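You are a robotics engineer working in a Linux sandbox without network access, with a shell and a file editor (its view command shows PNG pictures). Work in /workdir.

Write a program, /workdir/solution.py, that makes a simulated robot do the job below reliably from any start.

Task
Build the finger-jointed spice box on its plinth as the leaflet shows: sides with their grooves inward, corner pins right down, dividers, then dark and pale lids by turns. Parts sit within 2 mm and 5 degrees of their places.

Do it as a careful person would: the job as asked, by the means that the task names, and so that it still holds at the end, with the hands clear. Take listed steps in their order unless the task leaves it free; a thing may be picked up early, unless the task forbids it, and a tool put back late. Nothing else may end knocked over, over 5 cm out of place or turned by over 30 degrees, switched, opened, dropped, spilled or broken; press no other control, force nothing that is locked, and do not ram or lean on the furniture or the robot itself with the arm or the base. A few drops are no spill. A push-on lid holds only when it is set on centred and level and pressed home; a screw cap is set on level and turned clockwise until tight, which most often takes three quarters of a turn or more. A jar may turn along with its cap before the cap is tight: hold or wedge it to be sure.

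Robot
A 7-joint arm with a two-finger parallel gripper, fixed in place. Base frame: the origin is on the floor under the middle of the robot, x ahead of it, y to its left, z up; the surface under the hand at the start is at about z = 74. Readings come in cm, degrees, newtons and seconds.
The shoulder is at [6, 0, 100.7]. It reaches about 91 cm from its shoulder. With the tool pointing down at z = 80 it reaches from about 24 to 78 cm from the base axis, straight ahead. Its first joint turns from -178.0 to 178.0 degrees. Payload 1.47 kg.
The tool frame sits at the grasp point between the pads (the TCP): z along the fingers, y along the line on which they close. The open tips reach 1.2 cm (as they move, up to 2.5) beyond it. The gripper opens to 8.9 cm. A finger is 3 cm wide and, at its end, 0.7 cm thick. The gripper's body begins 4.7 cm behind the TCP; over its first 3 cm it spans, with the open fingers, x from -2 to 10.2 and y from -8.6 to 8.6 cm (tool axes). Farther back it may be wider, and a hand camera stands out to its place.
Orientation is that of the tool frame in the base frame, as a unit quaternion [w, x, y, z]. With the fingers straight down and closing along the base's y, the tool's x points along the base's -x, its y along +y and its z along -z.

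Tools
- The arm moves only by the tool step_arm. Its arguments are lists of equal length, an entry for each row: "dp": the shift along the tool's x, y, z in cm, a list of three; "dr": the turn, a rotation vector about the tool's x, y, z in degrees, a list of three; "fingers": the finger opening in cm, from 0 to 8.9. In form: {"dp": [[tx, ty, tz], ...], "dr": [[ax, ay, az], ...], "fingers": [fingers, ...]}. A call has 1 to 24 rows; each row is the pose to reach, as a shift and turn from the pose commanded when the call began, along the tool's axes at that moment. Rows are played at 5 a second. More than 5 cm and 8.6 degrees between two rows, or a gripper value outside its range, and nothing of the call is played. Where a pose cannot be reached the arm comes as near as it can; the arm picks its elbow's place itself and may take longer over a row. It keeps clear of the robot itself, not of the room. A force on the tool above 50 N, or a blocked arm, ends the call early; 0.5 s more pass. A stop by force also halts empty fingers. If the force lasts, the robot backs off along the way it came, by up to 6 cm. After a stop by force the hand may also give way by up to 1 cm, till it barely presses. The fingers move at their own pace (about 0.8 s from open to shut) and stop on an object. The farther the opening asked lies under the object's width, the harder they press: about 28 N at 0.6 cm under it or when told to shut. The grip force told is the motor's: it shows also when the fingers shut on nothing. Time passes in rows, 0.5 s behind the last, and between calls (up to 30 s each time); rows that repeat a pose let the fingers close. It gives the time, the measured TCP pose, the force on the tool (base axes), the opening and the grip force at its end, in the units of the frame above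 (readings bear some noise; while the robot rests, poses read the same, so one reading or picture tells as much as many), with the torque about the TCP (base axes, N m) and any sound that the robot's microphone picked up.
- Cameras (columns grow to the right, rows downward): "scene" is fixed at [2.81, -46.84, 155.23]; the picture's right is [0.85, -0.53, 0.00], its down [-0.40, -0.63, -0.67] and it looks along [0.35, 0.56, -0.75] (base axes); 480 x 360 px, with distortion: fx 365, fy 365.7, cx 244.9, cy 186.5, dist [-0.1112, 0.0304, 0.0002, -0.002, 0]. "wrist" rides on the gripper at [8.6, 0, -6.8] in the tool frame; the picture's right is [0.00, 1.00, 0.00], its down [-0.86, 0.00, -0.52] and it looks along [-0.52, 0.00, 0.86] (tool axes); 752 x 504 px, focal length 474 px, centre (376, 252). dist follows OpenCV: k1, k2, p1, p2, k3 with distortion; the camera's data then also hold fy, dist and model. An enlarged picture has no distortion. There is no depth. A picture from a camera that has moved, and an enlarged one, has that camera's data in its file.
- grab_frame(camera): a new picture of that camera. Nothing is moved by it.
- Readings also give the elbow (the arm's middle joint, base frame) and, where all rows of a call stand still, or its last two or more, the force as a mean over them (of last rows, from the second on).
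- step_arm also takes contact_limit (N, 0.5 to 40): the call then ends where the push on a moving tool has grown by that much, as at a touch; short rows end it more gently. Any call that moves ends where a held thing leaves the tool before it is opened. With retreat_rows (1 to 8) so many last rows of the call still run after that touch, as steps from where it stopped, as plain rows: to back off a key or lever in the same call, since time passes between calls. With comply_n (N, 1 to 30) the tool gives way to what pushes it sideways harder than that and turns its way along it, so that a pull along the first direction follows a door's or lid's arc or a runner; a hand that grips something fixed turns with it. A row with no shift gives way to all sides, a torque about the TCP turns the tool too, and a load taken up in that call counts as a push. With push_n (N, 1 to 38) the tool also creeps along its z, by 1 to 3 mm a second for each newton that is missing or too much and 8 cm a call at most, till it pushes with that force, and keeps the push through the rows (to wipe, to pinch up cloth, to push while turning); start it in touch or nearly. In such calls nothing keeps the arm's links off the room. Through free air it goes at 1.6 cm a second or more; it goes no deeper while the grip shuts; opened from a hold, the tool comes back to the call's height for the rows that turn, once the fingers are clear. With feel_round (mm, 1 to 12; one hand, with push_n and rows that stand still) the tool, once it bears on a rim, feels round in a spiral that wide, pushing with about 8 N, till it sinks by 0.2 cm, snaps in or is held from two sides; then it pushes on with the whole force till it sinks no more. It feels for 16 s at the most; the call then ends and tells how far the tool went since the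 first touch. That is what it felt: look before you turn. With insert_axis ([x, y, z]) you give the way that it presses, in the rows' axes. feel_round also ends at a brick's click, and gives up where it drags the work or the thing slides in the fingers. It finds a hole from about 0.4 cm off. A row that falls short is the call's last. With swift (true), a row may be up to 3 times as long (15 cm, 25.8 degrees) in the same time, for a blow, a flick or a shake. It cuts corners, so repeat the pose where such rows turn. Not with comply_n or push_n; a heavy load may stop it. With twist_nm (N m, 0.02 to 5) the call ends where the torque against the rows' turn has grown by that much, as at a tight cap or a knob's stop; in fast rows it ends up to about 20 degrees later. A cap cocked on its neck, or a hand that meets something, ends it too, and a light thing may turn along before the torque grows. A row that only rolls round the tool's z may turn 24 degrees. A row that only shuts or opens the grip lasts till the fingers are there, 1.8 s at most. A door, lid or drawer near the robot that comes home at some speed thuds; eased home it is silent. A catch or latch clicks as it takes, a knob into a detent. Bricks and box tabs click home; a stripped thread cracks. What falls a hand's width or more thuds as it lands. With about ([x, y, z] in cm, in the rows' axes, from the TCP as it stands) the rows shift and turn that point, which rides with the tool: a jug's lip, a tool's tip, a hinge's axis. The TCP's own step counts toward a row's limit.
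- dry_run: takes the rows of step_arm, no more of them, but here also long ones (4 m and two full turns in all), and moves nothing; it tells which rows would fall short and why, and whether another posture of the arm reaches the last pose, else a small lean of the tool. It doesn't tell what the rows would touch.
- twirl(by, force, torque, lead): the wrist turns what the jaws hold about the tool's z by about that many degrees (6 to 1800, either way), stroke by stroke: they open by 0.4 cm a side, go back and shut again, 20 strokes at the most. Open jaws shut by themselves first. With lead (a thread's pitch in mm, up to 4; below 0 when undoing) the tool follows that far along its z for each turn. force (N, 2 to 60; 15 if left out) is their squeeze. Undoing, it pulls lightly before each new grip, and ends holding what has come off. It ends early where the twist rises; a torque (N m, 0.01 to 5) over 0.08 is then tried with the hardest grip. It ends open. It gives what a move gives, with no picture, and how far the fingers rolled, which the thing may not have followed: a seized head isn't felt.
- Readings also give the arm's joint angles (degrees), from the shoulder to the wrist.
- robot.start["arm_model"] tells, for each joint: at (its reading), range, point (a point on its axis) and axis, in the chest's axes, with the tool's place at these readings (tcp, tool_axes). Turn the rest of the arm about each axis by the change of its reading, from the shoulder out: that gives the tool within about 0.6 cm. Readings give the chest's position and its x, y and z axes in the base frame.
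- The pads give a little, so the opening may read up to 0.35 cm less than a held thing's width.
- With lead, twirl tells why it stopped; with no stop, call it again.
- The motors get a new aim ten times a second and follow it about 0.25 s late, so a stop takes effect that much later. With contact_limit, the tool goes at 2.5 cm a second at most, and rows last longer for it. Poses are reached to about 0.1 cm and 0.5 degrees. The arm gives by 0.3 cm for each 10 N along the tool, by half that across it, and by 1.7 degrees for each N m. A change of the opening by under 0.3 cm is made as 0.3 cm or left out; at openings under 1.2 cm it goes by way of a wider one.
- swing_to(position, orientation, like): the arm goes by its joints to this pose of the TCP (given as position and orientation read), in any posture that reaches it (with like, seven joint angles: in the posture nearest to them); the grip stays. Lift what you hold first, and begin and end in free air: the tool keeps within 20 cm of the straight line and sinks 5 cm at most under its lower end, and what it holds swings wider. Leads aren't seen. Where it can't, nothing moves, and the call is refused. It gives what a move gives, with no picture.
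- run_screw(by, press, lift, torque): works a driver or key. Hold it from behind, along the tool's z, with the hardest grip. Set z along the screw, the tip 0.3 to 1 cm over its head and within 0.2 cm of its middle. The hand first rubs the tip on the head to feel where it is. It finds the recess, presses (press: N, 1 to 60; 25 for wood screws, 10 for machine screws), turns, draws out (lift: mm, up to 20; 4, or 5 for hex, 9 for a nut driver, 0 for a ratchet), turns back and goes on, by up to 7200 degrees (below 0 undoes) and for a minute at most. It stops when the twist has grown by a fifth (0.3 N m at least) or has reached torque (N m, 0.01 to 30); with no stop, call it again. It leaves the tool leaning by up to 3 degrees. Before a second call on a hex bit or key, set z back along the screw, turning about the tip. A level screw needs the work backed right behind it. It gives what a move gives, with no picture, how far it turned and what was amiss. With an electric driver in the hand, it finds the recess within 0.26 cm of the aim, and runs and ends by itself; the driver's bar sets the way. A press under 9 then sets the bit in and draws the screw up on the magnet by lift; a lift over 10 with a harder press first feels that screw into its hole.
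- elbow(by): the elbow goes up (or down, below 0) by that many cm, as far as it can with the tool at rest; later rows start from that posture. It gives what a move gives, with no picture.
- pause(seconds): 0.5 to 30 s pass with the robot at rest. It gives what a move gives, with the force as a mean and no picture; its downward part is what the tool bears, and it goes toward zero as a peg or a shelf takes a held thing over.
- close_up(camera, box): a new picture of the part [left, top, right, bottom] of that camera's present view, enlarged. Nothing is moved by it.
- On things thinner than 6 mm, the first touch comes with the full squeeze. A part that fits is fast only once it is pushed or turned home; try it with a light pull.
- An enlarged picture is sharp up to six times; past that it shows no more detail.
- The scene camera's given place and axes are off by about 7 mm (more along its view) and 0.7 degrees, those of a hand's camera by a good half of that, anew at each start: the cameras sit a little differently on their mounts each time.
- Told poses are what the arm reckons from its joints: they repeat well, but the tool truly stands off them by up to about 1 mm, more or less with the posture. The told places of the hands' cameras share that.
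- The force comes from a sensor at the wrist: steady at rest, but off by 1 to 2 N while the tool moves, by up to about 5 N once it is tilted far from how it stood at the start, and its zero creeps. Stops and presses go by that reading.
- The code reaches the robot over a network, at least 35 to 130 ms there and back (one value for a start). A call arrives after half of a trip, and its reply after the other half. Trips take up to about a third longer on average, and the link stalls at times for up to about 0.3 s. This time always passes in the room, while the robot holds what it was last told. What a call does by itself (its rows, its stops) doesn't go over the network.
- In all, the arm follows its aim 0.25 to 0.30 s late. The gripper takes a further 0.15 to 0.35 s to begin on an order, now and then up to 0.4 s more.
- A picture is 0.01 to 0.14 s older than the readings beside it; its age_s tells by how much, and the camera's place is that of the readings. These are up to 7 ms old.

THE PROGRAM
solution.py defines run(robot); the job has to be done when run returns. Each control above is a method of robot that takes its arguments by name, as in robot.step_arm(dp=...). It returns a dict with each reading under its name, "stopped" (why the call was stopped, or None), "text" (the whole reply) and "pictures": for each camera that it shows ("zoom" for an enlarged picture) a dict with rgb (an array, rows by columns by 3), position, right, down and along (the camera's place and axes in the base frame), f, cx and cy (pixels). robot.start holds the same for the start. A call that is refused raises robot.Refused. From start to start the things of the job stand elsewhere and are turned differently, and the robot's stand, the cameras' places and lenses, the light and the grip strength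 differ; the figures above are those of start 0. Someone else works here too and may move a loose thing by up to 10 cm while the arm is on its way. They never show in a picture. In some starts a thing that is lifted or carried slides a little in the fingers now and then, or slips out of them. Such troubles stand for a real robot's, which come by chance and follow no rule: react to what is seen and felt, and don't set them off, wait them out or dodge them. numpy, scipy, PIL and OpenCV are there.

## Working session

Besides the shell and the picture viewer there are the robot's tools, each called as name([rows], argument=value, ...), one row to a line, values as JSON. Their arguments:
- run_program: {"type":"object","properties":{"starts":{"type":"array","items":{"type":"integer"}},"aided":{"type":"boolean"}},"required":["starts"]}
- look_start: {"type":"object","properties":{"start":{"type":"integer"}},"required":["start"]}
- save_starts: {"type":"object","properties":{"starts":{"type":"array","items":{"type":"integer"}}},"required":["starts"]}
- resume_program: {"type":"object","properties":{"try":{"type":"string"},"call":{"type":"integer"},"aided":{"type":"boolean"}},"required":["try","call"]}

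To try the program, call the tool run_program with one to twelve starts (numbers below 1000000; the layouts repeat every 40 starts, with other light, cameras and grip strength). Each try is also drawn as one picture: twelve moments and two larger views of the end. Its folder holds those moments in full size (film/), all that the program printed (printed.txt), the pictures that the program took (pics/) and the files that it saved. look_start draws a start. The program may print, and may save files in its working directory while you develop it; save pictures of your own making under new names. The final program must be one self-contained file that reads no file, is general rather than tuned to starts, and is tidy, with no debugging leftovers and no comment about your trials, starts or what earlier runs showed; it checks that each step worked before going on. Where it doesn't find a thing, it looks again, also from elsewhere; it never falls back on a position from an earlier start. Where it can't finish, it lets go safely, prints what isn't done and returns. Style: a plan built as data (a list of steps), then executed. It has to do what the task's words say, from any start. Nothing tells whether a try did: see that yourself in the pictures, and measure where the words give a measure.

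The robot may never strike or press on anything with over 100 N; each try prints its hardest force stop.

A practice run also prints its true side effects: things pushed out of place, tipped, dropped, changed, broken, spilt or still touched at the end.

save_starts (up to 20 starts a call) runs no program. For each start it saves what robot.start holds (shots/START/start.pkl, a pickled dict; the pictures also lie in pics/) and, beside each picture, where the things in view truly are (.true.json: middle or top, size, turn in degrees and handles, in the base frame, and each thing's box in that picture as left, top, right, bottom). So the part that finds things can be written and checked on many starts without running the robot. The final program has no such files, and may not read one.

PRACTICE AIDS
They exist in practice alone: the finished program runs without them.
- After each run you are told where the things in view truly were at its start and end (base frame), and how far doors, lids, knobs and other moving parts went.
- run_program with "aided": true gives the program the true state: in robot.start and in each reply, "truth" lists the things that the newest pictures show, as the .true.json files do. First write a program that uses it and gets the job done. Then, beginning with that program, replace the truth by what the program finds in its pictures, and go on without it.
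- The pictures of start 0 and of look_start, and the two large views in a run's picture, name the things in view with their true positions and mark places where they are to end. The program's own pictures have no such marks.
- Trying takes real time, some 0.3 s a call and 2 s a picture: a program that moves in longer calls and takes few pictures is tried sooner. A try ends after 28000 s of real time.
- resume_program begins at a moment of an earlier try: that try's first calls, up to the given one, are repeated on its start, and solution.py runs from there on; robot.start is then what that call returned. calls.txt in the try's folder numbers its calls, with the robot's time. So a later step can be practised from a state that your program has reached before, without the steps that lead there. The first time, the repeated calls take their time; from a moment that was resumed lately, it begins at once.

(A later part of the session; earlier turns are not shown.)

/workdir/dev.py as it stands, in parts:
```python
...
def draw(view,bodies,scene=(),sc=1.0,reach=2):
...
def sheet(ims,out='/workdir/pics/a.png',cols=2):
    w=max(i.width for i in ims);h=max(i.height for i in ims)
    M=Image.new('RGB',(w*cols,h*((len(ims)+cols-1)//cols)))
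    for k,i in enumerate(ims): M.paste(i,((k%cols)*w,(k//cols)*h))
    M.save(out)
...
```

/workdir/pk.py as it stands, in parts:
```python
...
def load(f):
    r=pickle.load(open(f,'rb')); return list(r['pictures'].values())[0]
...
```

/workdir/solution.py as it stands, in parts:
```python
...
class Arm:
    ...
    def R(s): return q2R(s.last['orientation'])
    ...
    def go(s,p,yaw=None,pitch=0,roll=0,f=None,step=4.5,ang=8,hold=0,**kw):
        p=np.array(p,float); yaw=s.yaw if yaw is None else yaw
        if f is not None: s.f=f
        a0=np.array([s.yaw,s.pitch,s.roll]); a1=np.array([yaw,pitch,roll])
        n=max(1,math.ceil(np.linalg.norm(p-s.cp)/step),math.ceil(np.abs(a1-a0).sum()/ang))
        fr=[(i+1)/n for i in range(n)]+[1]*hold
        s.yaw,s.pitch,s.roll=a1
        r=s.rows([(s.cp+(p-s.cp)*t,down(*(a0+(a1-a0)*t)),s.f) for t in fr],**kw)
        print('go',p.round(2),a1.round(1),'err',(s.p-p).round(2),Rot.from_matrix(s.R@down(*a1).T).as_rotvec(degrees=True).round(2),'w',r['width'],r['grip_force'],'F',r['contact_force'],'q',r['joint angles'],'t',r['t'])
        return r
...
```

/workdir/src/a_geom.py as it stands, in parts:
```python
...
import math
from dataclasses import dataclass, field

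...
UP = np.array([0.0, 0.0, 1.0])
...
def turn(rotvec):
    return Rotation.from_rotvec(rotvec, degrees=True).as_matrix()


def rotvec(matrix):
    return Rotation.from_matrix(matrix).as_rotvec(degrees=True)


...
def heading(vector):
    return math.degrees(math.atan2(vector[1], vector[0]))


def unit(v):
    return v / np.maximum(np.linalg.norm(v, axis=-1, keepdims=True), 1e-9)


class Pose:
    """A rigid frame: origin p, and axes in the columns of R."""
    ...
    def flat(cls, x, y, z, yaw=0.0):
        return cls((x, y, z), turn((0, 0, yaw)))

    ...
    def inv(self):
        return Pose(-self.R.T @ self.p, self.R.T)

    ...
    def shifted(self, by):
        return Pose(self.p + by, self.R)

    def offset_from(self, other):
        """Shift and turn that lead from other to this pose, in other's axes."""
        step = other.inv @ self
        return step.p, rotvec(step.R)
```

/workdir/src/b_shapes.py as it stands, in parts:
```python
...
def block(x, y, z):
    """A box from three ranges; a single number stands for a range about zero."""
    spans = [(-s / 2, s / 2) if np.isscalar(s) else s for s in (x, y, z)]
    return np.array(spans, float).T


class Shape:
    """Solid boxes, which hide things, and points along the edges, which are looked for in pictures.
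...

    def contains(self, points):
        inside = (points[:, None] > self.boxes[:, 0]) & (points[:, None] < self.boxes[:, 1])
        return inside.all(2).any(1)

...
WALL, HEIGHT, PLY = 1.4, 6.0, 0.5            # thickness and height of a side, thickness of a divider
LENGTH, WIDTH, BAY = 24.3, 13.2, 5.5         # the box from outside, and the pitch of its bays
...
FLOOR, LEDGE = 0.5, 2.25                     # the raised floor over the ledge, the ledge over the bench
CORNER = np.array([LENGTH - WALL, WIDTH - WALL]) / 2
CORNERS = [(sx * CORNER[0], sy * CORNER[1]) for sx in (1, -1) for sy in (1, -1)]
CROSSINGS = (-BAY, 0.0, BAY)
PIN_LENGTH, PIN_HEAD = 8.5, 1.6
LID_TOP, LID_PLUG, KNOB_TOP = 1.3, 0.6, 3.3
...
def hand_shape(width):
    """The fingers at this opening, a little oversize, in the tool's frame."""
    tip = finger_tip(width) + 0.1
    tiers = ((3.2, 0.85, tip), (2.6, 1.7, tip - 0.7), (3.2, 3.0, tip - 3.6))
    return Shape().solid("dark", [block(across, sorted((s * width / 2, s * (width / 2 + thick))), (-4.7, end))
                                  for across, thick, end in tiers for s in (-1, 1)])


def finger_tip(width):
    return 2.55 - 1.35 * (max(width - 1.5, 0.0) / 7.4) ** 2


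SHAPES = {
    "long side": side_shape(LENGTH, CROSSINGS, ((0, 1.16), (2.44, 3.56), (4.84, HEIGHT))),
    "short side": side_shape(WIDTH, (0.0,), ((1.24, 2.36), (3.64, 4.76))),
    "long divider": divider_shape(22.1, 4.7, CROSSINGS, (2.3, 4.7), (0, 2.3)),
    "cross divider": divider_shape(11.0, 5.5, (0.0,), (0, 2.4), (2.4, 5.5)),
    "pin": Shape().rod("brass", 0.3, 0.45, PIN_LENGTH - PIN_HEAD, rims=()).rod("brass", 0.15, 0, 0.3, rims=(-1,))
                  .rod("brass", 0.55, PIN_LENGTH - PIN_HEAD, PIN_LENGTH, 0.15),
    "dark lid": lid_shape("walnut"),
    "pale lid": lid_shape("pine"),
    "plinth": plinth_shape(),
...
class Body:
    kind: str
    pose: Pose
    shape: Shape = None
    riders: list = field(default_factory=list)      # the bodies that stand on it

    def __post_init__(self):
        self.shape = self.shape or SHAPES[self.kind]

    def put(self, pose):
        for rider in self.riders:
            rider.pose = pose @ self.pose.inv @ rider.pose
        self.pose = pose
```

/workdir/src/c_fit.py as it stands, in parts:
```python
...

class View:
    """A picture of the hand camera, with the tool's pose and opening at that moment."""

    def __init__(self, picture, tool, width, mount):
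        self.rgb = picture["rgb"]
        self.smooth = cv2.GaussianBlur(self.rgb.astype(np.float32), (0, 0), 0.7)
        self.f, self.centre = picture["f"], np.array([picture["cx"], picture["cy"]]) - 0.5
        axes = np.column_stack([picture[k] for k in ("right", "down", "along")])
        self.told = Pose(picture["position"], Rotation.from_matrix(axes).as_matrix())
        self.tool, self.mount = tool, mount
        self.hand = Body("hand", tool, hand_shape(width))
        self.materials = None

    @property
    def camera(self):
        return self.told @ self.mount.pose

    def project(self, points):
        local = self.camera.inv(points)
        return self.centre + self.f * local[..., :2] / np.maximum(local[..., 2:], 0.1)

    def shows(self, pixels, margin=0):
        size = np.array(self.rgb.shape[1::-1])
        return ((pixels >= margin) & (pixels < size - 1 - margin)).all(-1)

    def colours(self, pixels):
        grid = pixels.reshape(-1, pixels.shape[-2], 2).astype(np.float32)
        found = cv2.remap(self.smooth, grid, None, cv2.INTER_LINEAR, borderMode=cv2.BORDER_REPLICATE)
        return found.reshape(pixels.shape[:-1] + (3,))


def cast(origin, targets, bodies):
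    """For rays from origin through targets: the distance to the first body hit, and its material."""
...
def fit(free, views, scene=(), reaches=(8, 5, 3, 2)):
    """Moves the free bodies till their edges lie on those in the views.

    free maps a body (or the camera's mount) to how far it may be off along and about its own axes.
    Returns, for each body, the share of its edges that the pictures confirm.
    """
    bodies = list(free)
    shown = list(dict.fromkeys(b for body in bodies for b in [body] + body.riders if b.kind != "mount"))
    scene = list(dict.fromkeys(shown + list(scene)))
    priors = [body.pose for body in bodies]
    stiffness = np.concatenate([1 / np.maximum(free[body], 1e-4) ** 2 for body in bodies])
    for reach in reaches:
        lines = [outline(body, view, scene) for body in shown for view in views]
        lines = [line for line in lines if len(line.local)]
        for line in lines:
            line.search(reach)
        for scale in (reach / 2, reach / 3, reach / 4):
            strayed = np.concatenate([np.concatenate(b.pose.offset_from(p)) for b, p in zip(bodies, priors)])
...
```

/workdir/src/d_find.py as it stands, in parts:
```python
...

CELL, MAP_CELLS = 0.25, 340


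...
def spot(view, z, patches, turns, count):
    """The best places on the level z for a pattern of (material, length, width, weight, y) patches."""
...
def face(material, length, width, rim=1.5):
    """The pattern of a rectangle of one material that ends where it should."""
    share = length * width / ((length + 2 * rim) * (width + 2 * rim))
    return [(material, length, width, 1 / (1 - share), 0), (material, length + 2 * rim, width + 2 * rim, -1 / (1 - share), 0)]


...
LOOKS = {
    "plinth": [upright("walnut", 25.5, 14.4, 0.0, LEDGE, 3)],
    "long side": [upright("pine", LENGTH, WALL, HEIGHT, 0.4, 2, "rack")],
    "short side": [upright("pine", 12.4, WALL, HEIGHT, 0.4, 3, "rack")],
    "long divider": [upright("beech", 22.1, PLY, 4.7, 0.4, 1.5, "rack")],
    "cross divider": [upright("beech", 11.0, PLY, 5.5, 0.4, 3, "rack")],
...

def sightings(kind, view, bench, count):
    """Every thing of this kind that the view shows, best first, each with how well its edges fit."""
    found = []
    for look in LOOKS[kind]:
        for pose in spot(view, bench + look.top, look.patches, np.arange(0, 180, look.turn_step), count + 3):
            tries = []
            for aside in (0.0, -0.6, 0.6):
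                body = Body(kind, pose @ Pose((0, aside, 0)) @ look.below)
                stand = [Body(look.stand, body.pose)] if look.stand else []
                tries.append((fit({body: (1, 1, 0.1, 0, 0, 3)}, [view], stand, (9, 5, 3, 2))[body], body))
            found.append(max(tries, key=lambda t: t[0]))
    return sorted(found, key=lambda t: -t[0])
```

```bash
cd /workdir && python3 - <<'E'
s=open('src/d_find.py').read()
a=s.index('def sightings')
s=s[:a]+'''LEAFLET_FOOT = [("pine", 42.0, 1.2, 3.0, -1.0), ("pine", 50.0, 1.2, -3.0, -1.0), ("mat", 42.0, 2.0, 0.5, 1.5)]


def sightings(kind, view, bench, known, count):
    """Up to count things of this kind that the view shows whole, apart from the known ones."""
    found, eye = [], view.camera.p
    for look in LOOKS[kind]:
        for pose in spot(view, bench + look.top, look.patches, np.arange(0, 180, look.turn_step), 16):
            if len(found) == count:
                break
            probes = pose([(0, y, 0) for y in (-0.5, 0, 0.5)])
            if cast(eye, probes, list(known) + found)[0].min() < np.linalg.norm(pose.p - eye) + 0.8:
                continue
            tries = {}
            for aside in (0.0, -0.6, 0.6):
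                body = Body(kind, pose @ Pose((0, aside, 0)) @ look.below, stand=look.stand)
                tries.update(fit({body: (1, 1, 0.1, 0, 0, 3)}, [view], known, (9, 5, 3, 2)))
            body = max(tries, key=tries.get)
            corners = body.pose(body.shape.corners)
            whole = view.shows(view.project(corners)).all() and np.isinf(cast(eye, corners, [view.hand])[0]).all()
            if whole and tries[body] > PROOF.get(kind, 0.78):
                found.append(body)
    return found


def face_grooves(side, view):
    """Turns the model of a side about if its grooves, which show as dark notches, are on the other face."""
    grooves = CROSSINGS if side.kind == "long side" else (0.0,)
    pixels = view.project(side.pose([[(x, y, HEIGHT) for x in grooves] for y in (0.5, -0.5)]))
    front, back = view.colours(pixels).sum(2)[:, view.shows(pixels).all(0)]
    if front.sum() > back.sum():
        side.pose = side.pose @ Pose.flat(0, 0, 0, 180)
'''
s=s.replace('CELL, MAP_CELLS = 0.25, 340','CELL, MAP_CELLS = 0.25, 340\nPROOF = {"pin": 0.35}           # the share of its edges that a thing must show, where it is not the usual one')
s=s.replace('}\n\n\nLEAFLET','}\nLEAFLET')
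open('src/d_find.py','w').write(s)

s=open('src/b_shapes.py').read()
s=s.replace('''    def contains(''','''    @property
    def corners(self):
        return np.array(list(itertools.product(*zip(self.boxes.min((0, 1)), self.boxes.max((0, 1))))))

    def contains(''')
s=s.replace('''    riders: list''','''    stand: str = None                               # what it stands in, till it is picked
    riders: list''')
s+='''
    @property
    def with_stand(self):
        return [self] + ([Body(self.stand, self.pose)] if self.stand else [])
'''
open('src/b_shapes.py','w').write(s)
s=open('src/c_fit.py').read()
s=s.replace('''    scene = list(dict.fromkeys(shown + list(scene)))
''','''    scene = [b for body in dict.fromkeys(shown + list(scene)) for b in body.with_stand]
''')
s=s.replace('''    def __init__(self, picture, tool, width, mount):''','''    def __init__(self, picture, tool, width, mount):''')
s=s.replace('''        axes = np.column_stack([picture[k] for k in ("right", "down", "along")])
        self.told = Pose(picture["position"], Rotation.from_matrix(axes).as_matrix())
        self.tool, self.mount = tool, mount
''','''        self.told, self.tool, self.mount = camera_of(picture), tool, mount
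''')
s=s.replace('''class View:''','''def camera_of(picture):
    axes = np.column_stack([picture[k] for k in ("right", "down", "along")])
    return Pose(picture["position"], Rotation.from_matrix(axes).as_matrix())


class View:''')
open('src/c_fit.py','w').write(s)
E
cat > src/e_arm.py <<'E'


# ---------------------------------------------------------------- the arm

SHOULDER = np.array([6.0, 0.0, 100.7])
WRIST_BACK, WRIST_ASIDE, ARM_SPAN = 24.7, 7.6, 64.9
DOWN = np.diag([-1.0, 1.0, -1.0])
WIDE_OPEN = 8.9
GIVE = np.array([0.015, 0.015, 0.03])       # cm for each newton along the tool's axes
PLUMB = -31.0                               # the lean at which the hand camera looks straight down


class Trouble(Exception):
    """Something did not go as it should; the step is taken up again."""


def pointing(yaw, lean=0.0):
    """The tool's axes when the camera looks along yaw; a lean below zero lifts the camera."""
    return turn((0, 0, yaw)) @ turn((0, -lean, 0)) @ DOWN


def bearing(pose):
    """The hand's yaw from the arm's direction. The last joint has its stop near 0 and 360."""
    return (heading(pose.R[:, 1]) - 90 - heading(pose.p - SHOULDER)) % 360


def spare_reach(pose):
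    axis = pose.R[:, 2]
    wrist = pose.p - WRIST_BACK * axis - SHOULDER
    return ARM_SPAN - math.hypot(wrist @ axis, np.linalg.norm(np.cross(wrist, axis)) - WRIST_ASIDE)


def path(start, end, stride):
    """Poses along a straight line; the hand turns the way that keeps the last joint off its stop."""
    def state(pose):
        level = turn((0, 0, 90 - heading(pose.R[:, 1]))) @ pose.R @ DOWN
        return np.concatenate([pose.p, [bearing(pose)], rotvec(level)])

    first, last = state(start), state(end)
    for count in itertools.count(max(1, math.ceil(np.linalg.norm(end.p - start.p) / stride))):
        poses = [Pose(s[:3], turn((0, 0, s[3] + heading(s[:3] - SHOULDER))) @ turn(s[4:]) @ DOWN)
                 for s in np.linspace(first, last, count + 1)]
        if all(np.trace(a.R.T @ b.R) > 1 + 2 * math.cos(math.radians(8)) for a, b in zip(poses, poses[1:])):
            return poses[1:]


class Arm:
    """Moves the tool in the base frame, and keeps track of the pose that is commanded."""

    def __init__(self, robot):
        self.robot, self.state = robot, robot.start
        self.aim, self.opening = self.tool, WIDE_OPEN
        self.mount, self.seats = Body("mount", Pose(), Shape()), []

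    @property
    def tool(self):
        w, x, y, z = self.state["orientation"]
        return Pose(self.state["position"], Rotation.from_quat((x, y, z, w)).as_matrix())

    @property
    def width(self):
        return self.state["width"]

    @property
    def force(self):
        return np.array(self.state["contact_force"])

    def play(self, poses, **options):
        """Runs through the poses. Returns whether a touch ended it early."""
        for first in range(0, len(poses), 24):
            rows, before = poses[first:first + 24], self.force
            shifts, turns = zip(*(pose.offset_from(self.aim) for pose in rows))
            self.state = self.robot.step_arm(dp=np.array(shifts).tolist(), dr=np.array(turns).tolist(),
                                             fingers=[self.opening] * len(rows), **options)
            if self.state["stopped"]: log("  STOP", self.state["stopped"], self.force, self.width)  #D
            if options and "contact" in (self.state["stopped"] or ""):
                way, tool = unit(rows[-1].p - self.aim.p), self.tool
                pushed = tool.p - tool.R @ (GIVE * (tool.R.T @ (self.force - before)))
                self.aim = self.aim.shifted(way * ((pushed - self.aim.p) @ way))
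                return True
            if self.state["stopped"] or "out of reach" in self.state["text"]:
                self.aim = self.tool
                log(self.state["text"])  #D
                raise Trouble(self.state["stopped"] or "a pose was out of reach")
            self.aim = rows[-1]
        return False

    def move(self, *stops, stride=4.5):
        poses = [self.aim]
        for stop in stops:
            poses += path(poses[-1], stop, stride)
        self.play(poses[1:] + poses[-1:] * 2)

    def feel(self, goal, stride, limit=5.0):
        """Goes straight toward goal. Returns whether it touched something on the way."""
        return self.play(path(self.aim, goal, stride), contact_limit=limit)

    def grip(self, opening):
        self.opening = opening
        self.play([self.aim])

    def swing(self, pose):
        """Goes to pose in the posture with the elbow up, which also renews the commanded pose."""
        x, y, z, w = Rotation.from_matrix(pose.R).as_quat()
        like = [heading(pose.p - SHOULDER), 0, 0, 110, 0, 70, 180 - bearing(pose)]
        try:
            self.state = self.robot.swing_to(position=pose.p.tolist(), orientation=[w, x, y, z], like=like)
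        except self.robot.Refused as refusal:
            raise Trouble(str(refusal)) from None
        log("  swing", self.state["joint angles"], self.state["stopped"], (self.tool.p - pose.p))  #D
        self.aim = self.tool if self.state["stopped"] else pose

    def look(self):
        """A view from the hand camera, whose told place is steadier than the tool's own reading."""
        picture = self.robot.grab_frame(camera="wrist")["pictures"]["wrist"]
        self.seats.append(self.tool.inv @ camera_of(picture))
        return View(picture, camera_of(picture) @ self.seat.inv, self.width, self.mount)

    @property
    def seat(self):
        """The camera's told place on the tool."""
        return Pose(np.mean([s.p for s in self.seats], 0), Rotation.from_matrix([s.R for s in self.seats]).mean().as_matrix())


def surface(box, spacing=1.5):
    axes = [np.linspace(a, b, 2 + int((b - a) / spacing)) for a, b in box.T]
    points = np.array(list(itertools.product(*axes)))
    return points[np.isclose(points[:, None], box).any((1, 2))]


HAND = np.vstack([surface(block(*ranges), 2.5) for ranges in (
    (4.0, 13.0, (-7.7, -2.5)), (7.6, 11.0, (-15.0, -5.5)), ((-6.5, -3.8), 5.0, (-13.0, -7.5)),
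    ((6.8, 10.6), 4.0, (-9.0, -4.7)), (11.0, 11.0, (-30.0, -15.0)))])


def clearance(points, bodies):
    """The least distance from the points to the bodies."""
    least = np.inf
    for body in bodies:
        local, corners = body.pose.inv(points), body.shape.corners
        local = local[((local > corners[0] - 3) & (local < corners[-1] + 3)).all(1), None]
        outside = np.maximum(body.shape.boxes[:, 0] - local, local - body.shape.boxes[:, 1])
        least = (np.linalg.norm(np.maximum(outside, 0), axis=2) + np.minimum(outside.max(2), 0)).min(initial=least)
    return least


def awkwardness(pose, raised, fingers, obstacles):
    """How bad a tool pose is, and the one over it, for reach, for the last joint and for room."""
    reach = min(spare_reach(pose), spare_reach(raised))
    joint = 180 - abs(bearing(pose) - 180)
    cost = 10 * max(3 - reach, 0) + max(60 - joint, 0) ** 2 / 150 + 100 * (reach < 0.5 or joint < 10)
    if cost > 100:
        return cost
    room = min(clearance(np.vstack([pose(HAND), raised(HAND)]), obstacles), 2.3 + 4 * clearance(pose(fingers), obstacles))
    return cost + 6 * max(2.5 - room, 0) ** 2
E
cat > src/f_job.py <<'E'


# ---------------------------------------------------------------- the plan

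@dataclass
class Handling:
    """How a kind of part is held and put in."""
    thickness: float        # between the pads
    tips: float             # the height of the fingertips over its foot
    shifts: tuple           # the places along it for the fingers, toward the camera
    turns: tuple            # the ways that the hand may stand to it
    spins: tuple            # the turns that leave it looking the same
    entry: float            # how far over its seat it may first touch


HANDLING = {
    "long side": Handling(WALL, 3.5, (0.0, -3.0), (0, 180), (0,), FLOOR),
    "short side": Handling(WALL, 3.5, (0.0,), (0, 180), (0,), HEIGHT),
    "pin": Handling(1.1, PIN_LENGTH - PIN_HEAD + 0.3, (0.0,), (0,), tuple(range(0, 360, 30)), PIN_LENGTH - PIN_HEAD),
    "long divider": Handling(PLY, 2.4, (0.0, -2.75), (0,), (0, 180), HEIGHT - FLOOR),
    "cross divider": Handling(PLY, 3.2, (2.7,), (0,), (0, 180), HEIGHT - FLOOR),
    "dark lid": Handling(1.6, LID_TOP + 0.3, (0.0,), tuple(range(0, 180, 15)), (0, 180), LID_TOP),
    "pale lid": Handling(1.6, LID_TOP + 0.3, (0.0,), tuple(range(0, 180, 15)), (0, 180), LID_TOP),
}
LEANS = (0, -10, -20, -30)
EASE = 0.05                 # the long sides stand this much apart, till the pins draw them in


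@dataclass
class Step:
    name: str
    kind: str
    seat: Pose              # in the plinth's frame: x to the robot's left, y toward the robot
    method: str             # the method of Builder that puts the part there


PLAN = [
    Step("far long side", "long side", Pose.flat(0, -CORNER[1] - EASE, 0, 0), "lower_in"),
    Step("near long side", "long side", Pose.flat(0, CORNER[1] + EASE, 0, 180), "lower_in"),
    Step("left short side", "short side", Pose.flat(CORNER[0], 0, 0, 90), "slide_in"),
    Step("right short side", "short side", Pose.flat(-CORNER[0], 0, 0, -90), "slide_in"),
    *(Step(f"corner pin {n}", "pin", Pose.flat(x, y, HEIGHT + PIN_HEAD - PIN_LENGTH), "lower_in")
      for n, (x, y) in enumerate(CORNERS, 1)),
    Step("long divider", "long divider", Pose.flat(0, 0, FLOOR), "lower_in"),
    *(Step(f"cross divider {n}", "cross divider", Pose.flat(x, 0, FLOOR, 90), "lower_in")
      for n, x in enumerate((0.0, BAY, -BAY), 1)),
    *(Step(f"{kind} on bay {n}", kind, Pose.flat((2.5 - n) * BAY, 0, HEIGHT - LID_PLUG, 90), "lower_in")
      for n, kind in enumerate(("dark lid", "pale lid") * 2, 1)),
]


# ---------------------------------------------------------------- doing it

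CARRY = 12.5                # the height of a carried part's foot over the bench
OVERVIEW = 48.0             # the height of the camera over the bench for a search


class Builder:
    def __init__(self, robot):
        self.arm = Arm(robot)
        self.bench = 74.0
        self.plinth = self.home = self.leaflet = None
        self.loose = []             # the parts that have been seen and are not yet in the box
        self.part = self.hold = None    # the part in hand, and its pose in the tool's frame

    @property
    def scene(self):
        return [b for b in (self.plinth, self.leaflet) if b] + (self.plinth.riders if self.plinth else []) + self.loose

    # ------------------------------------------------------------ looking

    def viewpoint(self, at, distance, yaw, lean=PLUMB):
        """The tool pose from which the camera looks at a point."""
        seat = self.arm.seat
        axes = pointing(yaw, lean)
        return Pose(at - axes @ (seat.p + distance * seat.R[:, 2]), axes)

    def overview(self, at, yaw):
        self.rise(self.bench + OVERVIEW - 11)
        pose = self.viewpoint((at[0], at[1], self.bench), OVERVIEW, yaw)
        while spare_reach(pose) < 3:
            pose = pose.shifted(unit((SHOULDER - pose.p) * (1, 1, 0)))
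        self.arm.swing(pose)
        self.arm.move(pose)
        return self.arm.look()

    def find_plinth(self):
        self.arm.look()
        for azimuth in (35, 0, 70, -35, 105, -70):
            view = self.overview(SHOULDER + turn((0, 0, azimuth)) @ (46, 0, 0), azimuth + 180)
            for plinth in sightings("plinth", view, self.bench, [], 1):
                if plinth.pose.inv(SHOULDER)[1] < 0:
                    plinth.pose = plinth.pose @ Pose.flat(0, 0, 0, 180)
                self.plinth = plinth
                return view
        raise Trouble("the plinth is nowhere to be seen")

    def find_leaflet(self):
        plinth = self.plinth.pose
        for aside in (0, 12, -12):
            view = self.overview(plinth((aside, -12, 0)), plinth.yaw + 90)
            for pose in spot(view, self.bench, LEAFLET_FOOT, plinth.yaw + np.arange(-24, 25, 2), 1):
                self.leaflet = Body("leaflet", pose)
                return view
        raise Trouble("the leaflet is nowhere to be seen")

    def calibrate(self, views):
        """Measures the plinth from all round, and with it how the camera truly sits on the hand."""
        plinth = self.plinth.pose
        for yaw, lean, distance in ((90, PLUMB, 26), (0, 0, 26), (180, 0, 26), (180, PLUMB, 26), (90, -5, 24)):
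            pose = self.viewpoint(plinth.p, distance, plinth.yaw + yaw, lean)
            self.arm.move(pose)
            views.append(self.arm.look())
        free = {self.plinth: (1, 1, 1, 0, 0, 2), self.arm.mount: (0.3, 0.3, 0.4, 0.4, 0.4, 0.4)}
        support = fit(free, views, (), (18, 12, 8, 5, 3, 2, 2))
        log("calibrated", ps(self.plinth.pose), ps(self.arm.mount.pose), support.values())  #D
        if support[self.plinth] < 0.7:
            raise Trouble("the plinth could not be measured")
        self.home, self.bench = self.plinth.pose, self.plinth.pose.p[2] - LEDGE

    def wanted(self):
        """How many parts of each kind are yet to be found."""
        have = Counter(body.kind for body in self.loose + self.plinth.riders)
        return Counter(step.kind for step in PLAN) - have

    def search(self, kind):
        """Looks over the bench, place by place, till all parts of this kind are found."""
        places = [(34, 0), (-28, 4), (-28, -12), (34, 8), (-20, 12), (-38, -18), (0, 4), (24, -10), (-42, 4), (44, -4)]
        if kind not in ("long side", "short side", "long divider"):
            places.sort(key=lambda place: place[0] > 0)
        for x, y in places:
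            if not self.wanted()[kind]:
                break
            view = self.overview(self.home((x, y, 0)), self.home.yaw + 90)
            for each, count in self.wanted().items():
                for part in sightings(each, view, self.bench, self.scene, count):
                    if part.kind.endswith("side"):
                        face_grooves(part, view)
                    self.loose.append(part)
                    log("found", part.kind, part.pose.p, round(part.pose.yaw, 1))  #D
        if not any(part.kind == kind for part in self.loose):
            raise Trouble(f"no {kind} is to be seen")

    def locate_box(self, views, others):
        """Fits the box, whose told place wavers a little with the arm's posture, and other bodies."""
        self.plinth.put(self.home)
        return fit({self.plinth: (0.08, 0.08, 0.05, 0, 0, 0.1), **others}, views, self.scene)

    # ------------------------------------------------------------ moving about

    def rise(self, z):
        """Lifts the tool to this height, and draws it in where the arm would not reach."""
        pose = self.arm.aim
        if pose.p[2] < z - 0.5:
            pose = pose.shifted((z - pose.p[2]) * UP)
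            while spare_reach(pose) < 2:
                pose = pose.shifted(unit((SHOULDER - pose.p) * (1, 1, 0)))
            self.arm.move(pose)

    def travel(self, goal):
        """Goes over to goal, passing in front of the leaflet."""
        def in_front(pose):
            return [pose.shifted(-self.home.R[:, 1] * y) for y in [self.home.inv(pose.p)[1]] if y < -2]

        self.arm.move(*in_front(self.arm.aim), *in_front(goal), goal)

    def raised(self, tool, part):
        """The tool pose that carries a part, now at the pose part, at the carrying height."""
        return tool.shifted((self.bench + CARRY - part.p[2]) * UP)

    def choose(self, step):
        """The best part for a step, the grasp on it, and the way round that it takes its seat."""
        handling, options = HANDLING[step.kind], []
        fingers = np.vstack([surface(box) for box in hand_shape(handling.thickness + 1.6).boxes[:4]])

        def easiest(pose, grasp, obstacles):
            spins = [Pose.flat(0, 0, 0, spin) for spin in handling.spins]
            costs = [awkwardness(pose @ spin @ grasp, self.raised(pose @ spin @ grasp, pose), fingers, obstacles)
                     + abs(bearing(pose @ spin @ grasp) - 180) / 200 for spin in spins]
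            return min(costs), spins[int(np.argmin(costs))]

        for lean in LEANS:
            for shift, yaw in itertools.product(handling.shifts, handling.turns):
                axes = pointing(yaw, lean)
                tips = turn((0, 0, yaw)) @ (-shift, 0, handling.tips - 1.5 * math.sin(math.radians(lean)))
                grasp = Pose(tips - finger_tip(handling.thickness) * axes[:, 2], axes)
                put_cost, put_spin = easiest(self.home @ step.seat, grasp, self.scene)
                for part in (p for p in self.loose if p.kind == step.kind):
                    cost, spin = easiest(part.pose, grasp, [b for b in self.scene if b is not part])
                    options.append((cost + put_cost - lean / 5 + abs(shift) / 2, part, spin @ grasp, put_spin @ spin.inv))
        cost, *choice = min(options, key=lambda option: option[0])
        log("choice", round(cost, 1), choice[0].pose.p, ps(choice[1]), "bearings", round(bearing(choice[0].pose @ choice[1])), round(bearing(self.home @ step.seat @ choice[2] @ choice[1])))  #D
        return choice

    # ------------------------------------------------------------ picking up

    def sight(self, part):
        """Measures a loose part anew, and forgets it if it is no longer where it was."""
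        view, before = self.arm.look(), part.pose
        support = fit({part: (0.3, 0.3, 0.03, 0.3, 0.3, 1)}, [view], self.scene, (14, 8, 5, 3, 2))[part]
        log("  sight", round(support, 2), *part.pose.offset_from(before))  #D
        keep(view, "sight", [part], self.scene)  #D
        if support < PROOF.get(part.kind, 0.65):
            self.loose.remove(part)
            raise Trouble(f"the {part.kind} has been moved")

    def pick(self, part, grasp):
        arm, handling = self.arm, HANDLING[part.kind]
        over = self.raised(part.pose @ grasp, part.pose)
        self.travel(over)
        arm.swing(over)
        arm.opening = handling.thickness + 3.0
        arm.move(over)
        self.sight(part)
        arm.opening = handling.thickness + 1.6
        arm.move((part.pose @ grasp).shifted(4.0 * UP))
        self.sight(part)
        if arm.feel(part.pose @ grasp, 0.5):
            raise Trouble(f"the fingers met something beside the {part.kind}")
        arm.grip(0.0)
        log("  gripped", arm.width, arm.state["grip_force"], arm.force)  #D
        if abs(arm.width - handling.thickness) > 0.3:
            raise Trouble(f"the fingers missed the {part.kind}")
        self.loose.remove(part)
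        self.part, self.hold = part, arm.look().tool.inv @ part.pose
        self.hold.p[1] = -(self.hold.R @ (0, 0, handling.tips + 1))[1]
        part.stand = None
        arm.move(self.raised(arm.aim, part.pose), stride=3.0)

    # ------------------------------------------------------------ putting in

    def measure_hold(self):
        """Measures the part in the fingers and the box in one picture."""
        view, part = self.arm.look(), self.part
        part.pose = view.tool @ self.hold
        support = self.locate_box([view], {part: (0.2, 0.2, 0.05, 0.3, 0.5, 0.5)})
        log("  hold", round(support[part], 2), *part.pose.offset_from(view.tool @ self.hold), "box", *self.plinth.pose.offset_from(self.home))  #D
        keep(view, "hold", [part, self.plinth] + self.plinth.riders, self.scene)  #D
        self.hold = view.tool.inv @ part.pose

    def tool_for(self, seat, lift=0.0):
        return (self.plinth.pose @ seat @ self.hold.inv).shifted(lift * UP)

    def approach(self, seat, entry):
        """Brings the part to just over where it may first touch, measuring on the way."""
        self.travel(self.raised(self.tool_for(seat), self.plinth.pose @ seat))
        self.measure_hold()
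        self.arm.move(self.tool_for(seat, entry + 1.2))
        self.measure_hold()

    def height_over(self, seat):
        return self.arm.tool.p[2] - self.tool_for(seat).p[2]

    def lower_in(self, step, seat):
        arm, entry = self.arm, HANDLING[step.kind].entry
        self.approach(seat, entry)
        lift = entry
        for x, y, yaw in NUDGES:
            aim = seat @ Pose.flat(x, y, 0, yaw)
            arm.move(self.tool_for(aim, lift + 0.5))
            if not arm.feel(self.tool_for(aim, max(lift - 0.6, 0.4)), 0.12):
                arm.feel(self.tool_for(aim, 0.4), 0.25) or arm.feel(self.tool_for(aim, -0.5), 0.12)
            lift = self.height_over(seat)
            log("  lowered", (x, y, yaw), round(lift, 2), arm.force, arm.state["wrist_torque"], "aim-tool", arm.aim.p - arm.tool.p)  #D
            if lift < 0.2:
                return
        raise Trouble(f"the {step.kind} does not go in")

    def slide_in(self, step, seat):
        arm = self.arm
        outside = seat @ Pose((0, -WALL - 0.25, 0))
        self.approach(outside, HEIGHT)
        arm.feel(self.tool_for(outside, 0.6), 0.5)
        self.measure_hold()
        arm.move(self.tool_for(outside, 0.4))
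        touched = arm.feel(self.tool_for(outside, -0.5), 0.08, 3.0)
        lift = self.height_over(outside)
        log("  ledge", touched, round(lift, 2), arm.force, "aim-tool", arm.aim.p - arm.tool.p)  #D
        if not touched or lift > 0.25:
            raise Trouble("the short side does not stand on the ledge")
        arm.move(self.tool_for(outside, lift - 0.03))
        log("  rest", arm.force, self.height_over(outside))  #D
        touched = arm.feel(self.tool_for(seat, lift - 0.03), 0.12, 8.0)
        log("  slid", touched, arm.force, arm.tool.p - self.tool_for(seat).p)  #D

    def let_go(self, seat):
        arm, part = self.arm, self.part
        arm.grip(HANDLING[part.kind].thickness + 1.4)
        part.pose = self.plinth.pose @ seat
        self.plinth.riders.append(part)
        self.part = None
        arm.move(self.raised(arm.aim, part.pose))

    def inspect(self):
        """Measures where the parts of the box truly are."""
        views = [self.arm.look()]
        self.arm.opening = WIDE_OPEN
        self.arm.move(self.viewpoint(self.home((0, 1.5, HEIGHT)), 25, self.home.yaw + 90))
        views.append(self.arm.look())
        support = self.locate_box(views, {part: (0.15, 0.15, 0.1, 0.3, 0.3, 0.5) for part in self.plinth.riders})
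        for v in views: keep(v, "inspect", [self.plinth] + self.plinth.riders, self.scene)  #D
        return support

    def do(self, step):
        log("==", step.name, self.arm.state["t"])  #D
        if not any(part.kind == step.kind for part in self.loose) or self.wanted()[step.kind]:
            self.search(step.kind)
        part, grasp, spin = self.choose(step)
        self.pick(part, grasp)
        seat = step.seat @ spin
        getattr(self, step.method)(step, seat)
        self.let_go(seat)
        self.seats.append(seat)  #D
        support = self.inspect()
        for p, s in list(zip(self.plinth.riders, self.seats))[-4:]: log("    ", p.kind, round(support[p], 2), *(lambda q: (q.p - s.p, rotvec(q.R @ s.R.T)))(self.plinth.pose.inv @ p.pose))  #D


NUDGES = [(0, 0, 0), (0, 0, 0), (0, 0.1, 0), (0, -0.1, 0), (0.1, 0, 0), (-0.1, 0, 0)]


def run(robot):
    builder = Builder(robot)
    builder.seats = []  #D
    try:
        builder.calibrate([builder.find_plinth(), builder.find_leaflet()])
        log("leaflet", ps(builder.home.inv @ builder.leaflet.pose))  #D
        for step in PLAN:
            builder.do(step)
    except Trouble as trouble:
        print("not done:", trouble)
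E
sed -i 's/^from dataclasses/from collections import Counter\nfrom dataclasses/' src/a_geom.py
cat > devtail.py <<'E'


import pickle, time
np.set_printoptions(precision=2, suppress=True, linewidth=200)
_LOG = open("log.txt", "w"); _N = [0]
def log(*a):
    print(*[round(float(x), 3) if isinstance(x, (float, np.floating)) else x for x in a], file=_LOG, flush=True)
def ps(p): return f"{p.p} {rotvec(p.R)}"
def keep(view, name, bodies, scene):
    _N[0] += 1
    every = list(dict.fromkeys(list(bodies) + list(scene)))
    pickle.dump(dict(rgb=cv2.imencode(".png", view.rgb)[1], f=view.f, centre=view.centre, told=(view.told.p, view.told.R), tool=(view.tool.p, view.tool.R),
                     mount=(view.mount.pose.p, view.mount.pose.R), hand=view.hand.shape.boxes, n=len(bodies),
                     bodies=[(b.kind, b.pose.p, b.pose.R, b.stand) for b in every]), open(f"v{_N[0]:03d}_{name}.pk", "wb"))
    log(f"      [v{_N[0]:03d}]")
E
cat > build.py <<'E'
import glob,sys,re
src=''.join(open(f).read() for f in sorted(glob.glob('/workdir/src/[a-z]_*.py')))
if 'final' in sys.argv:
    src=''.join(l for l in src.splitlines(True) if not l.rstrip().endswith('#D'))
else:
    src+=open('/workdir/devtail.py').read()
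open('/workdir/solution.py','w').write(src)
compile(src,'s','exec'); print(len(src.splitlines()),'lines')
E
cat >> dev.py <<'E'
def kept(f):
    r=pickle.load(open(f,'rb')); told=Pose(*r['told'])
    pic=dict(rgb=cv2.imdecode(r['rgb'],1),f=r['f'],cx=r['centre'][0]+.5,cy=r['centre'][1]+.5,position=told.p,right=told.R[:,0],down=told.R[:,1],along=told.R[:,2])
    v=View(pic,Pose(*r['tool']),1,Body('mount',Pose(*r['mount']),Shape())); v.hand.shape.boxes=r['hand']; v.name=os.path.basename(f)
    B=[Body(k,Pose(p,R),stand=s) for k,p,R,s in r['bodies']]
    return v,B[:r['n']],[x for b in B for x in b.with_stand]
E
cat > show.py <<'E'
from dev import *
run=sorted(glob.glob(f'runs/{sys.argv[1]}*'))[-1]; sc=float(sys.argv[2]); ims=[]
for n in sys.argv[3:]:
    v,B,S=kept(glob.glob(f'{run}/v{int(n):03d}_*.pk')[0]); ims.append(draw(v,B,S,sc))
sheet(ims,cols=2 if len(ims)<=4 else 3)
E
python3 build.py
```

```text
1052 lines
```

run_program(starts=[0])

```text
start 0: the program ran to its end; ended at 69 s after 41 calls; force stops 0; side effects: spice long0 is still touched; picture: runs/009_start0/film.png
truly, at the start (base frame, cm): long finger-jointed side middle [38.8, 53.4, 77.4], turned 95.0 degrees; short finger-jointed side middle [27.4, 52.3, 77.4], turned 95.0 degrees; long finger-jointed side middle [44.4, 53.9, 77.4], turned 95.0 degrees; short finger-jointed side middle [33.1, 52.8, 77.4], turned 95.0 degrees; long divider middle [49.9, 54.4, 76.7], turned -85.0 degrees; cross divider middle [24.6, -4.6, 77.1], turned -93.0 degrees; cross divider middle [29.4, -4.9, 77.1], turned -93.0 degrees; cross divider middle [34.2, -5.1, 77.1], turned -93.0 degrees; brass corner pin middle [27.9, -15.4, 78.8], turned -89.0 degrees; brass corner pin middle [32.7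, -15.3, 78.8], turned -89.0 degrees; brass corner pin middle [27.9, -20.2, 78.8], turned -89.0 degrees; brass corner pin middle [32.7, -20.1, 78.8], turned -89.0 degrees; walnut bay lid middle [62.2, -2.6, 75.6], turned -92.0 degrees; pine bay lid middle [48.6, -5.8, 75.6], turned -65.0 degrees; walnut bay lid middle [49.3, -21.8, 75.6], turned -91.0 degrees; pine bay lid middle [72.3, -14.5, 75.6], turned -82.0 degrees
truly, at the end (base frame, cm): long finger-jointed side middle [47.8, 20.2, 79.3], turned 90.0 degrees; short finger-jointed side middle [27.4, 52.3, 77.4], turned 95.0 degrees; long finger-jointed side middle [44.4, 53.9, 77.4], turned 95.0 degrees; short finger-jointed side middle [33.1, 52.8, 77.4], turned 95.0 degrees; long divider middle [49.9, 54.4, 76.7], turned -85.0 degrees; cross divider middle [24.6, -4.6, 77.1], turned -93.0 degrees; cross divider middle [29.4, -4.9, 77.1], turned -93.0 degrees; cross divider middle [34.2, -5.1, 77.1], turned -93.0 degrees; brass corner pin middle [27.9, -15.4, 78.8], turned -89.0 degrees; brass corner pin middle [32.7, -15.3, 78.8], turned -89.0 degrees; brass corner pin middle [27.9, -20.2, 78.8], turned -89.0 degrees; brass corner pin middle [32.7, -20.1, 78.8], turned -89.0 degrees; walnut bay lid middle [62.2, -2.6, 75.6], turned -92.0 degrees; pine bay lid middle [48.6, -5.8, 75.6], turned -65.0 degrees; walnut bay lid middle [49.3, -21.8, 75.6], turned -91.0 degrees; pine bay lid middle [72.3, -14.5, 75.6], turned -82.0 degrees
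not done: stopped in row 4: the force on the tool changed by as much as was asked; the commanded pose now lies on the row's line, as far along as the tool got
```

```bash
cd /workdir && cat runs/009_start0/log.txt; python3 show.py 009 1.1 1 2 3 4
```

```text
  swing [34.2, -34.3, 0.8, 135.0, 0.4, 48.4, -0.5] None [ 0.    0.04 -0.01]
  swing [28.2, -20.3, 1.8, 123.1, -18.5, 51.4, 38.3] None [0.02 0.03 0.  ]
calibrated [41.77 20.33 76.14] [ 0.   -0.   89.98] [-0.06 -0.45  0.09] [ 0.2  -0.1   0.25] dict_values([np.float64(0.9933466400532269)])
leaflet [  8.99 -13.52  -2.14] [ 0.    0.   -5.77]
== far long side 28.4
  swing [88.1, 22.6, -25.5, 72.7, -19.2, 74.2, 68.8] None [ 0.05 -0.11  0.05]
found long side [44.43 53.97 74.27] 95.2
found long side [38.74 53.45 74.23] 95.2
found short side [33.07 52.95 74.28] 95.2
found short side [27.4  52.43 74.31] 95.2
found long divider [49.91 54.47 74.26] 95.1
found cross divider [50.13 50.3  74.29] 95.2
found cross divider [49.4  58.4  74.29] 95.1
choice 0.5 [38.74 53.45 74.23] [0.   0.   6.05] [180.  -0.   0.] bearings 217 244
  swing [58.7, 33.1, -0.3, 78.2, 0.2, 68.7, -37.0] None [ 0.07 -0.    0.04]
  sight 1.0 [-0.04 -0.    0.  ] [ 0.02  0.07 -0.02]
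      [v001]
  sight 0.98 [ 0.01 -0.    0.02] [ 0.06 -0.06 -0.02]
      [v002]
  gripped 1.39 28.0 [ 0.  -0.6  0.3]
  hold 0.11 [ 0.03  0.   -0.02] [-0.01  0.15  0.34] box [ 0.02 -0.01 -0.01] [-0. -0.  0.]
      [v003]
  hold 0.69 [-0.02  0.06 -0.07] [-0.02  0.78 -0.39] box [-0.01 -0.01  0.01] [ 0.   -0.    0.02]
      [v004]
  STOP stopped in row 4: the force on the tool changed by as much as was asked; the commanded pose now lies on the row's line, as far along as the tool got [-0.4 -0.6  1.8] 1.39
t: 69.4
position: [47.77, 20.3, 82.86]
orientation: [-0.004, 0.707, 0.707, 0.004]
contact_force: [-0.4, -0.6, 1.8]
wrist_torque: [-0.15, 0.06, -0.04]
width: 1.39
grip_force: 27.3
joint angles: [37.8, 10.9, -12.2, 128.8, 4.6, 40.3, -67.6]
elbow: [14.99, 5.63, 128.5]
joints allow a turn about the tool's z of: [280.0, -110.0]
chest position: [0.01, 0.01, 100.7]
chest axes: [[1.0, 0.0, 0.0], [0.0, 1.0, 0.0], [0.0, 0.0, 1.0]]
stopped in row 4: the force on the tool changed by as much as was asked; the commanded pose now lies on the row's line, as far along as the tool got
```

View /workdir/pics/a.png

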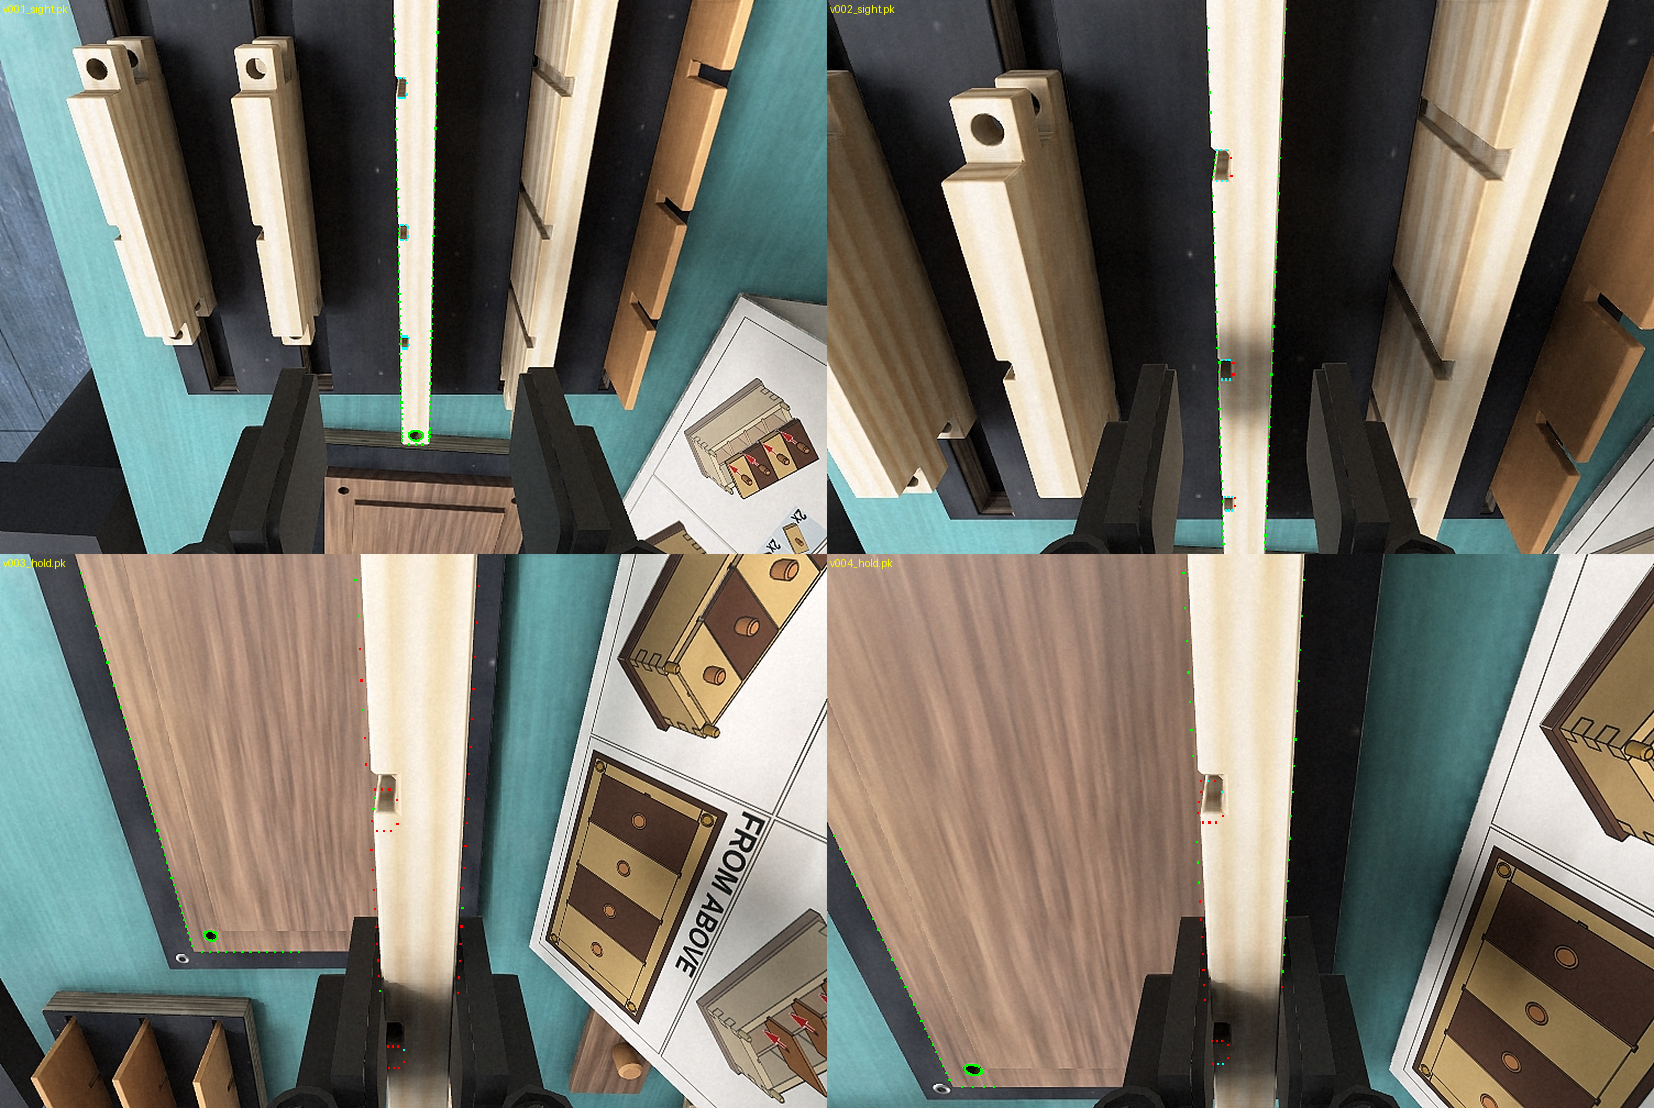

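```bash
cd /workdir && cat > t5.py <<'E'
from dev import *
ims=[]
for n in (3,4):
    v,B,S=kept(glob.glob(f'runs/009_start0/v{n:03d}_*.pk')[0]); part=B[0]; p0=v.tool@Pose((0,0,6.05),np.diag([1,-1,-1]))
    res=[]
    for dz in (0,-.4,-.8,-1.2):
        for dx in (-.6,-.3,0,.3,.6):
            part.pose=p0@Pose((dx,0,dz))
            s=fit({part:(.5,.2,.5,.3,4,.5)},[v],S,(14,8,5,3,2))[part]; res.append((s,part.pose))
    res.sort(key=lambda r:-r[0])
    for s,p in res[:6]: print(n,round(s,2),*p.offset_from(p0))
    part.pose=res[0][1]; ims.append(draw(v,[part],S,1.1))
sheet(ims)
E
python3 t5.py
```

```text
3 0.98 [-0.052  0.016 -0.593] [-0.005 -0.113 -0.079]
3 0.98 [-0.049  0.016 -0.594] [-0.005 -0.13  -0.079]
3 0.98 [-0.05   0.016 -0.596] [-0.004 -0.14  -0.08 ]
3 0.98 [-0.047  0.016 -0.597] [-0.004 -0.163 -0.08 ]
3 0.98 [-0.052  0.017 -0.599] [-0.002 -0.143 -0.082]
3 0.98 [-0.048  0.016 -0.6  ] [-0.002 -0.174 -0.081]
4 0.99 [-0.04   0.014 -0.601] [-0.012 -0.214 -0.086]
4 0.98 [-0.035  0.013 -0.587] [-0.024 -0.075 -0.082]
4 0.97 [-0.042  0.015 -0.6  ] [-0.011 -0.198 -0.085]
4 0.97 [-0.042  0.015 -0.604] [-0.009 -0.224 -0.086]
4 0.97 [-0.039  0.015 -0.603] [-0.01  -0.236 -0.086]
4 0.97 [-0.046  0.015 -0.605] [-0.006 -0.212 -0.088]
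```

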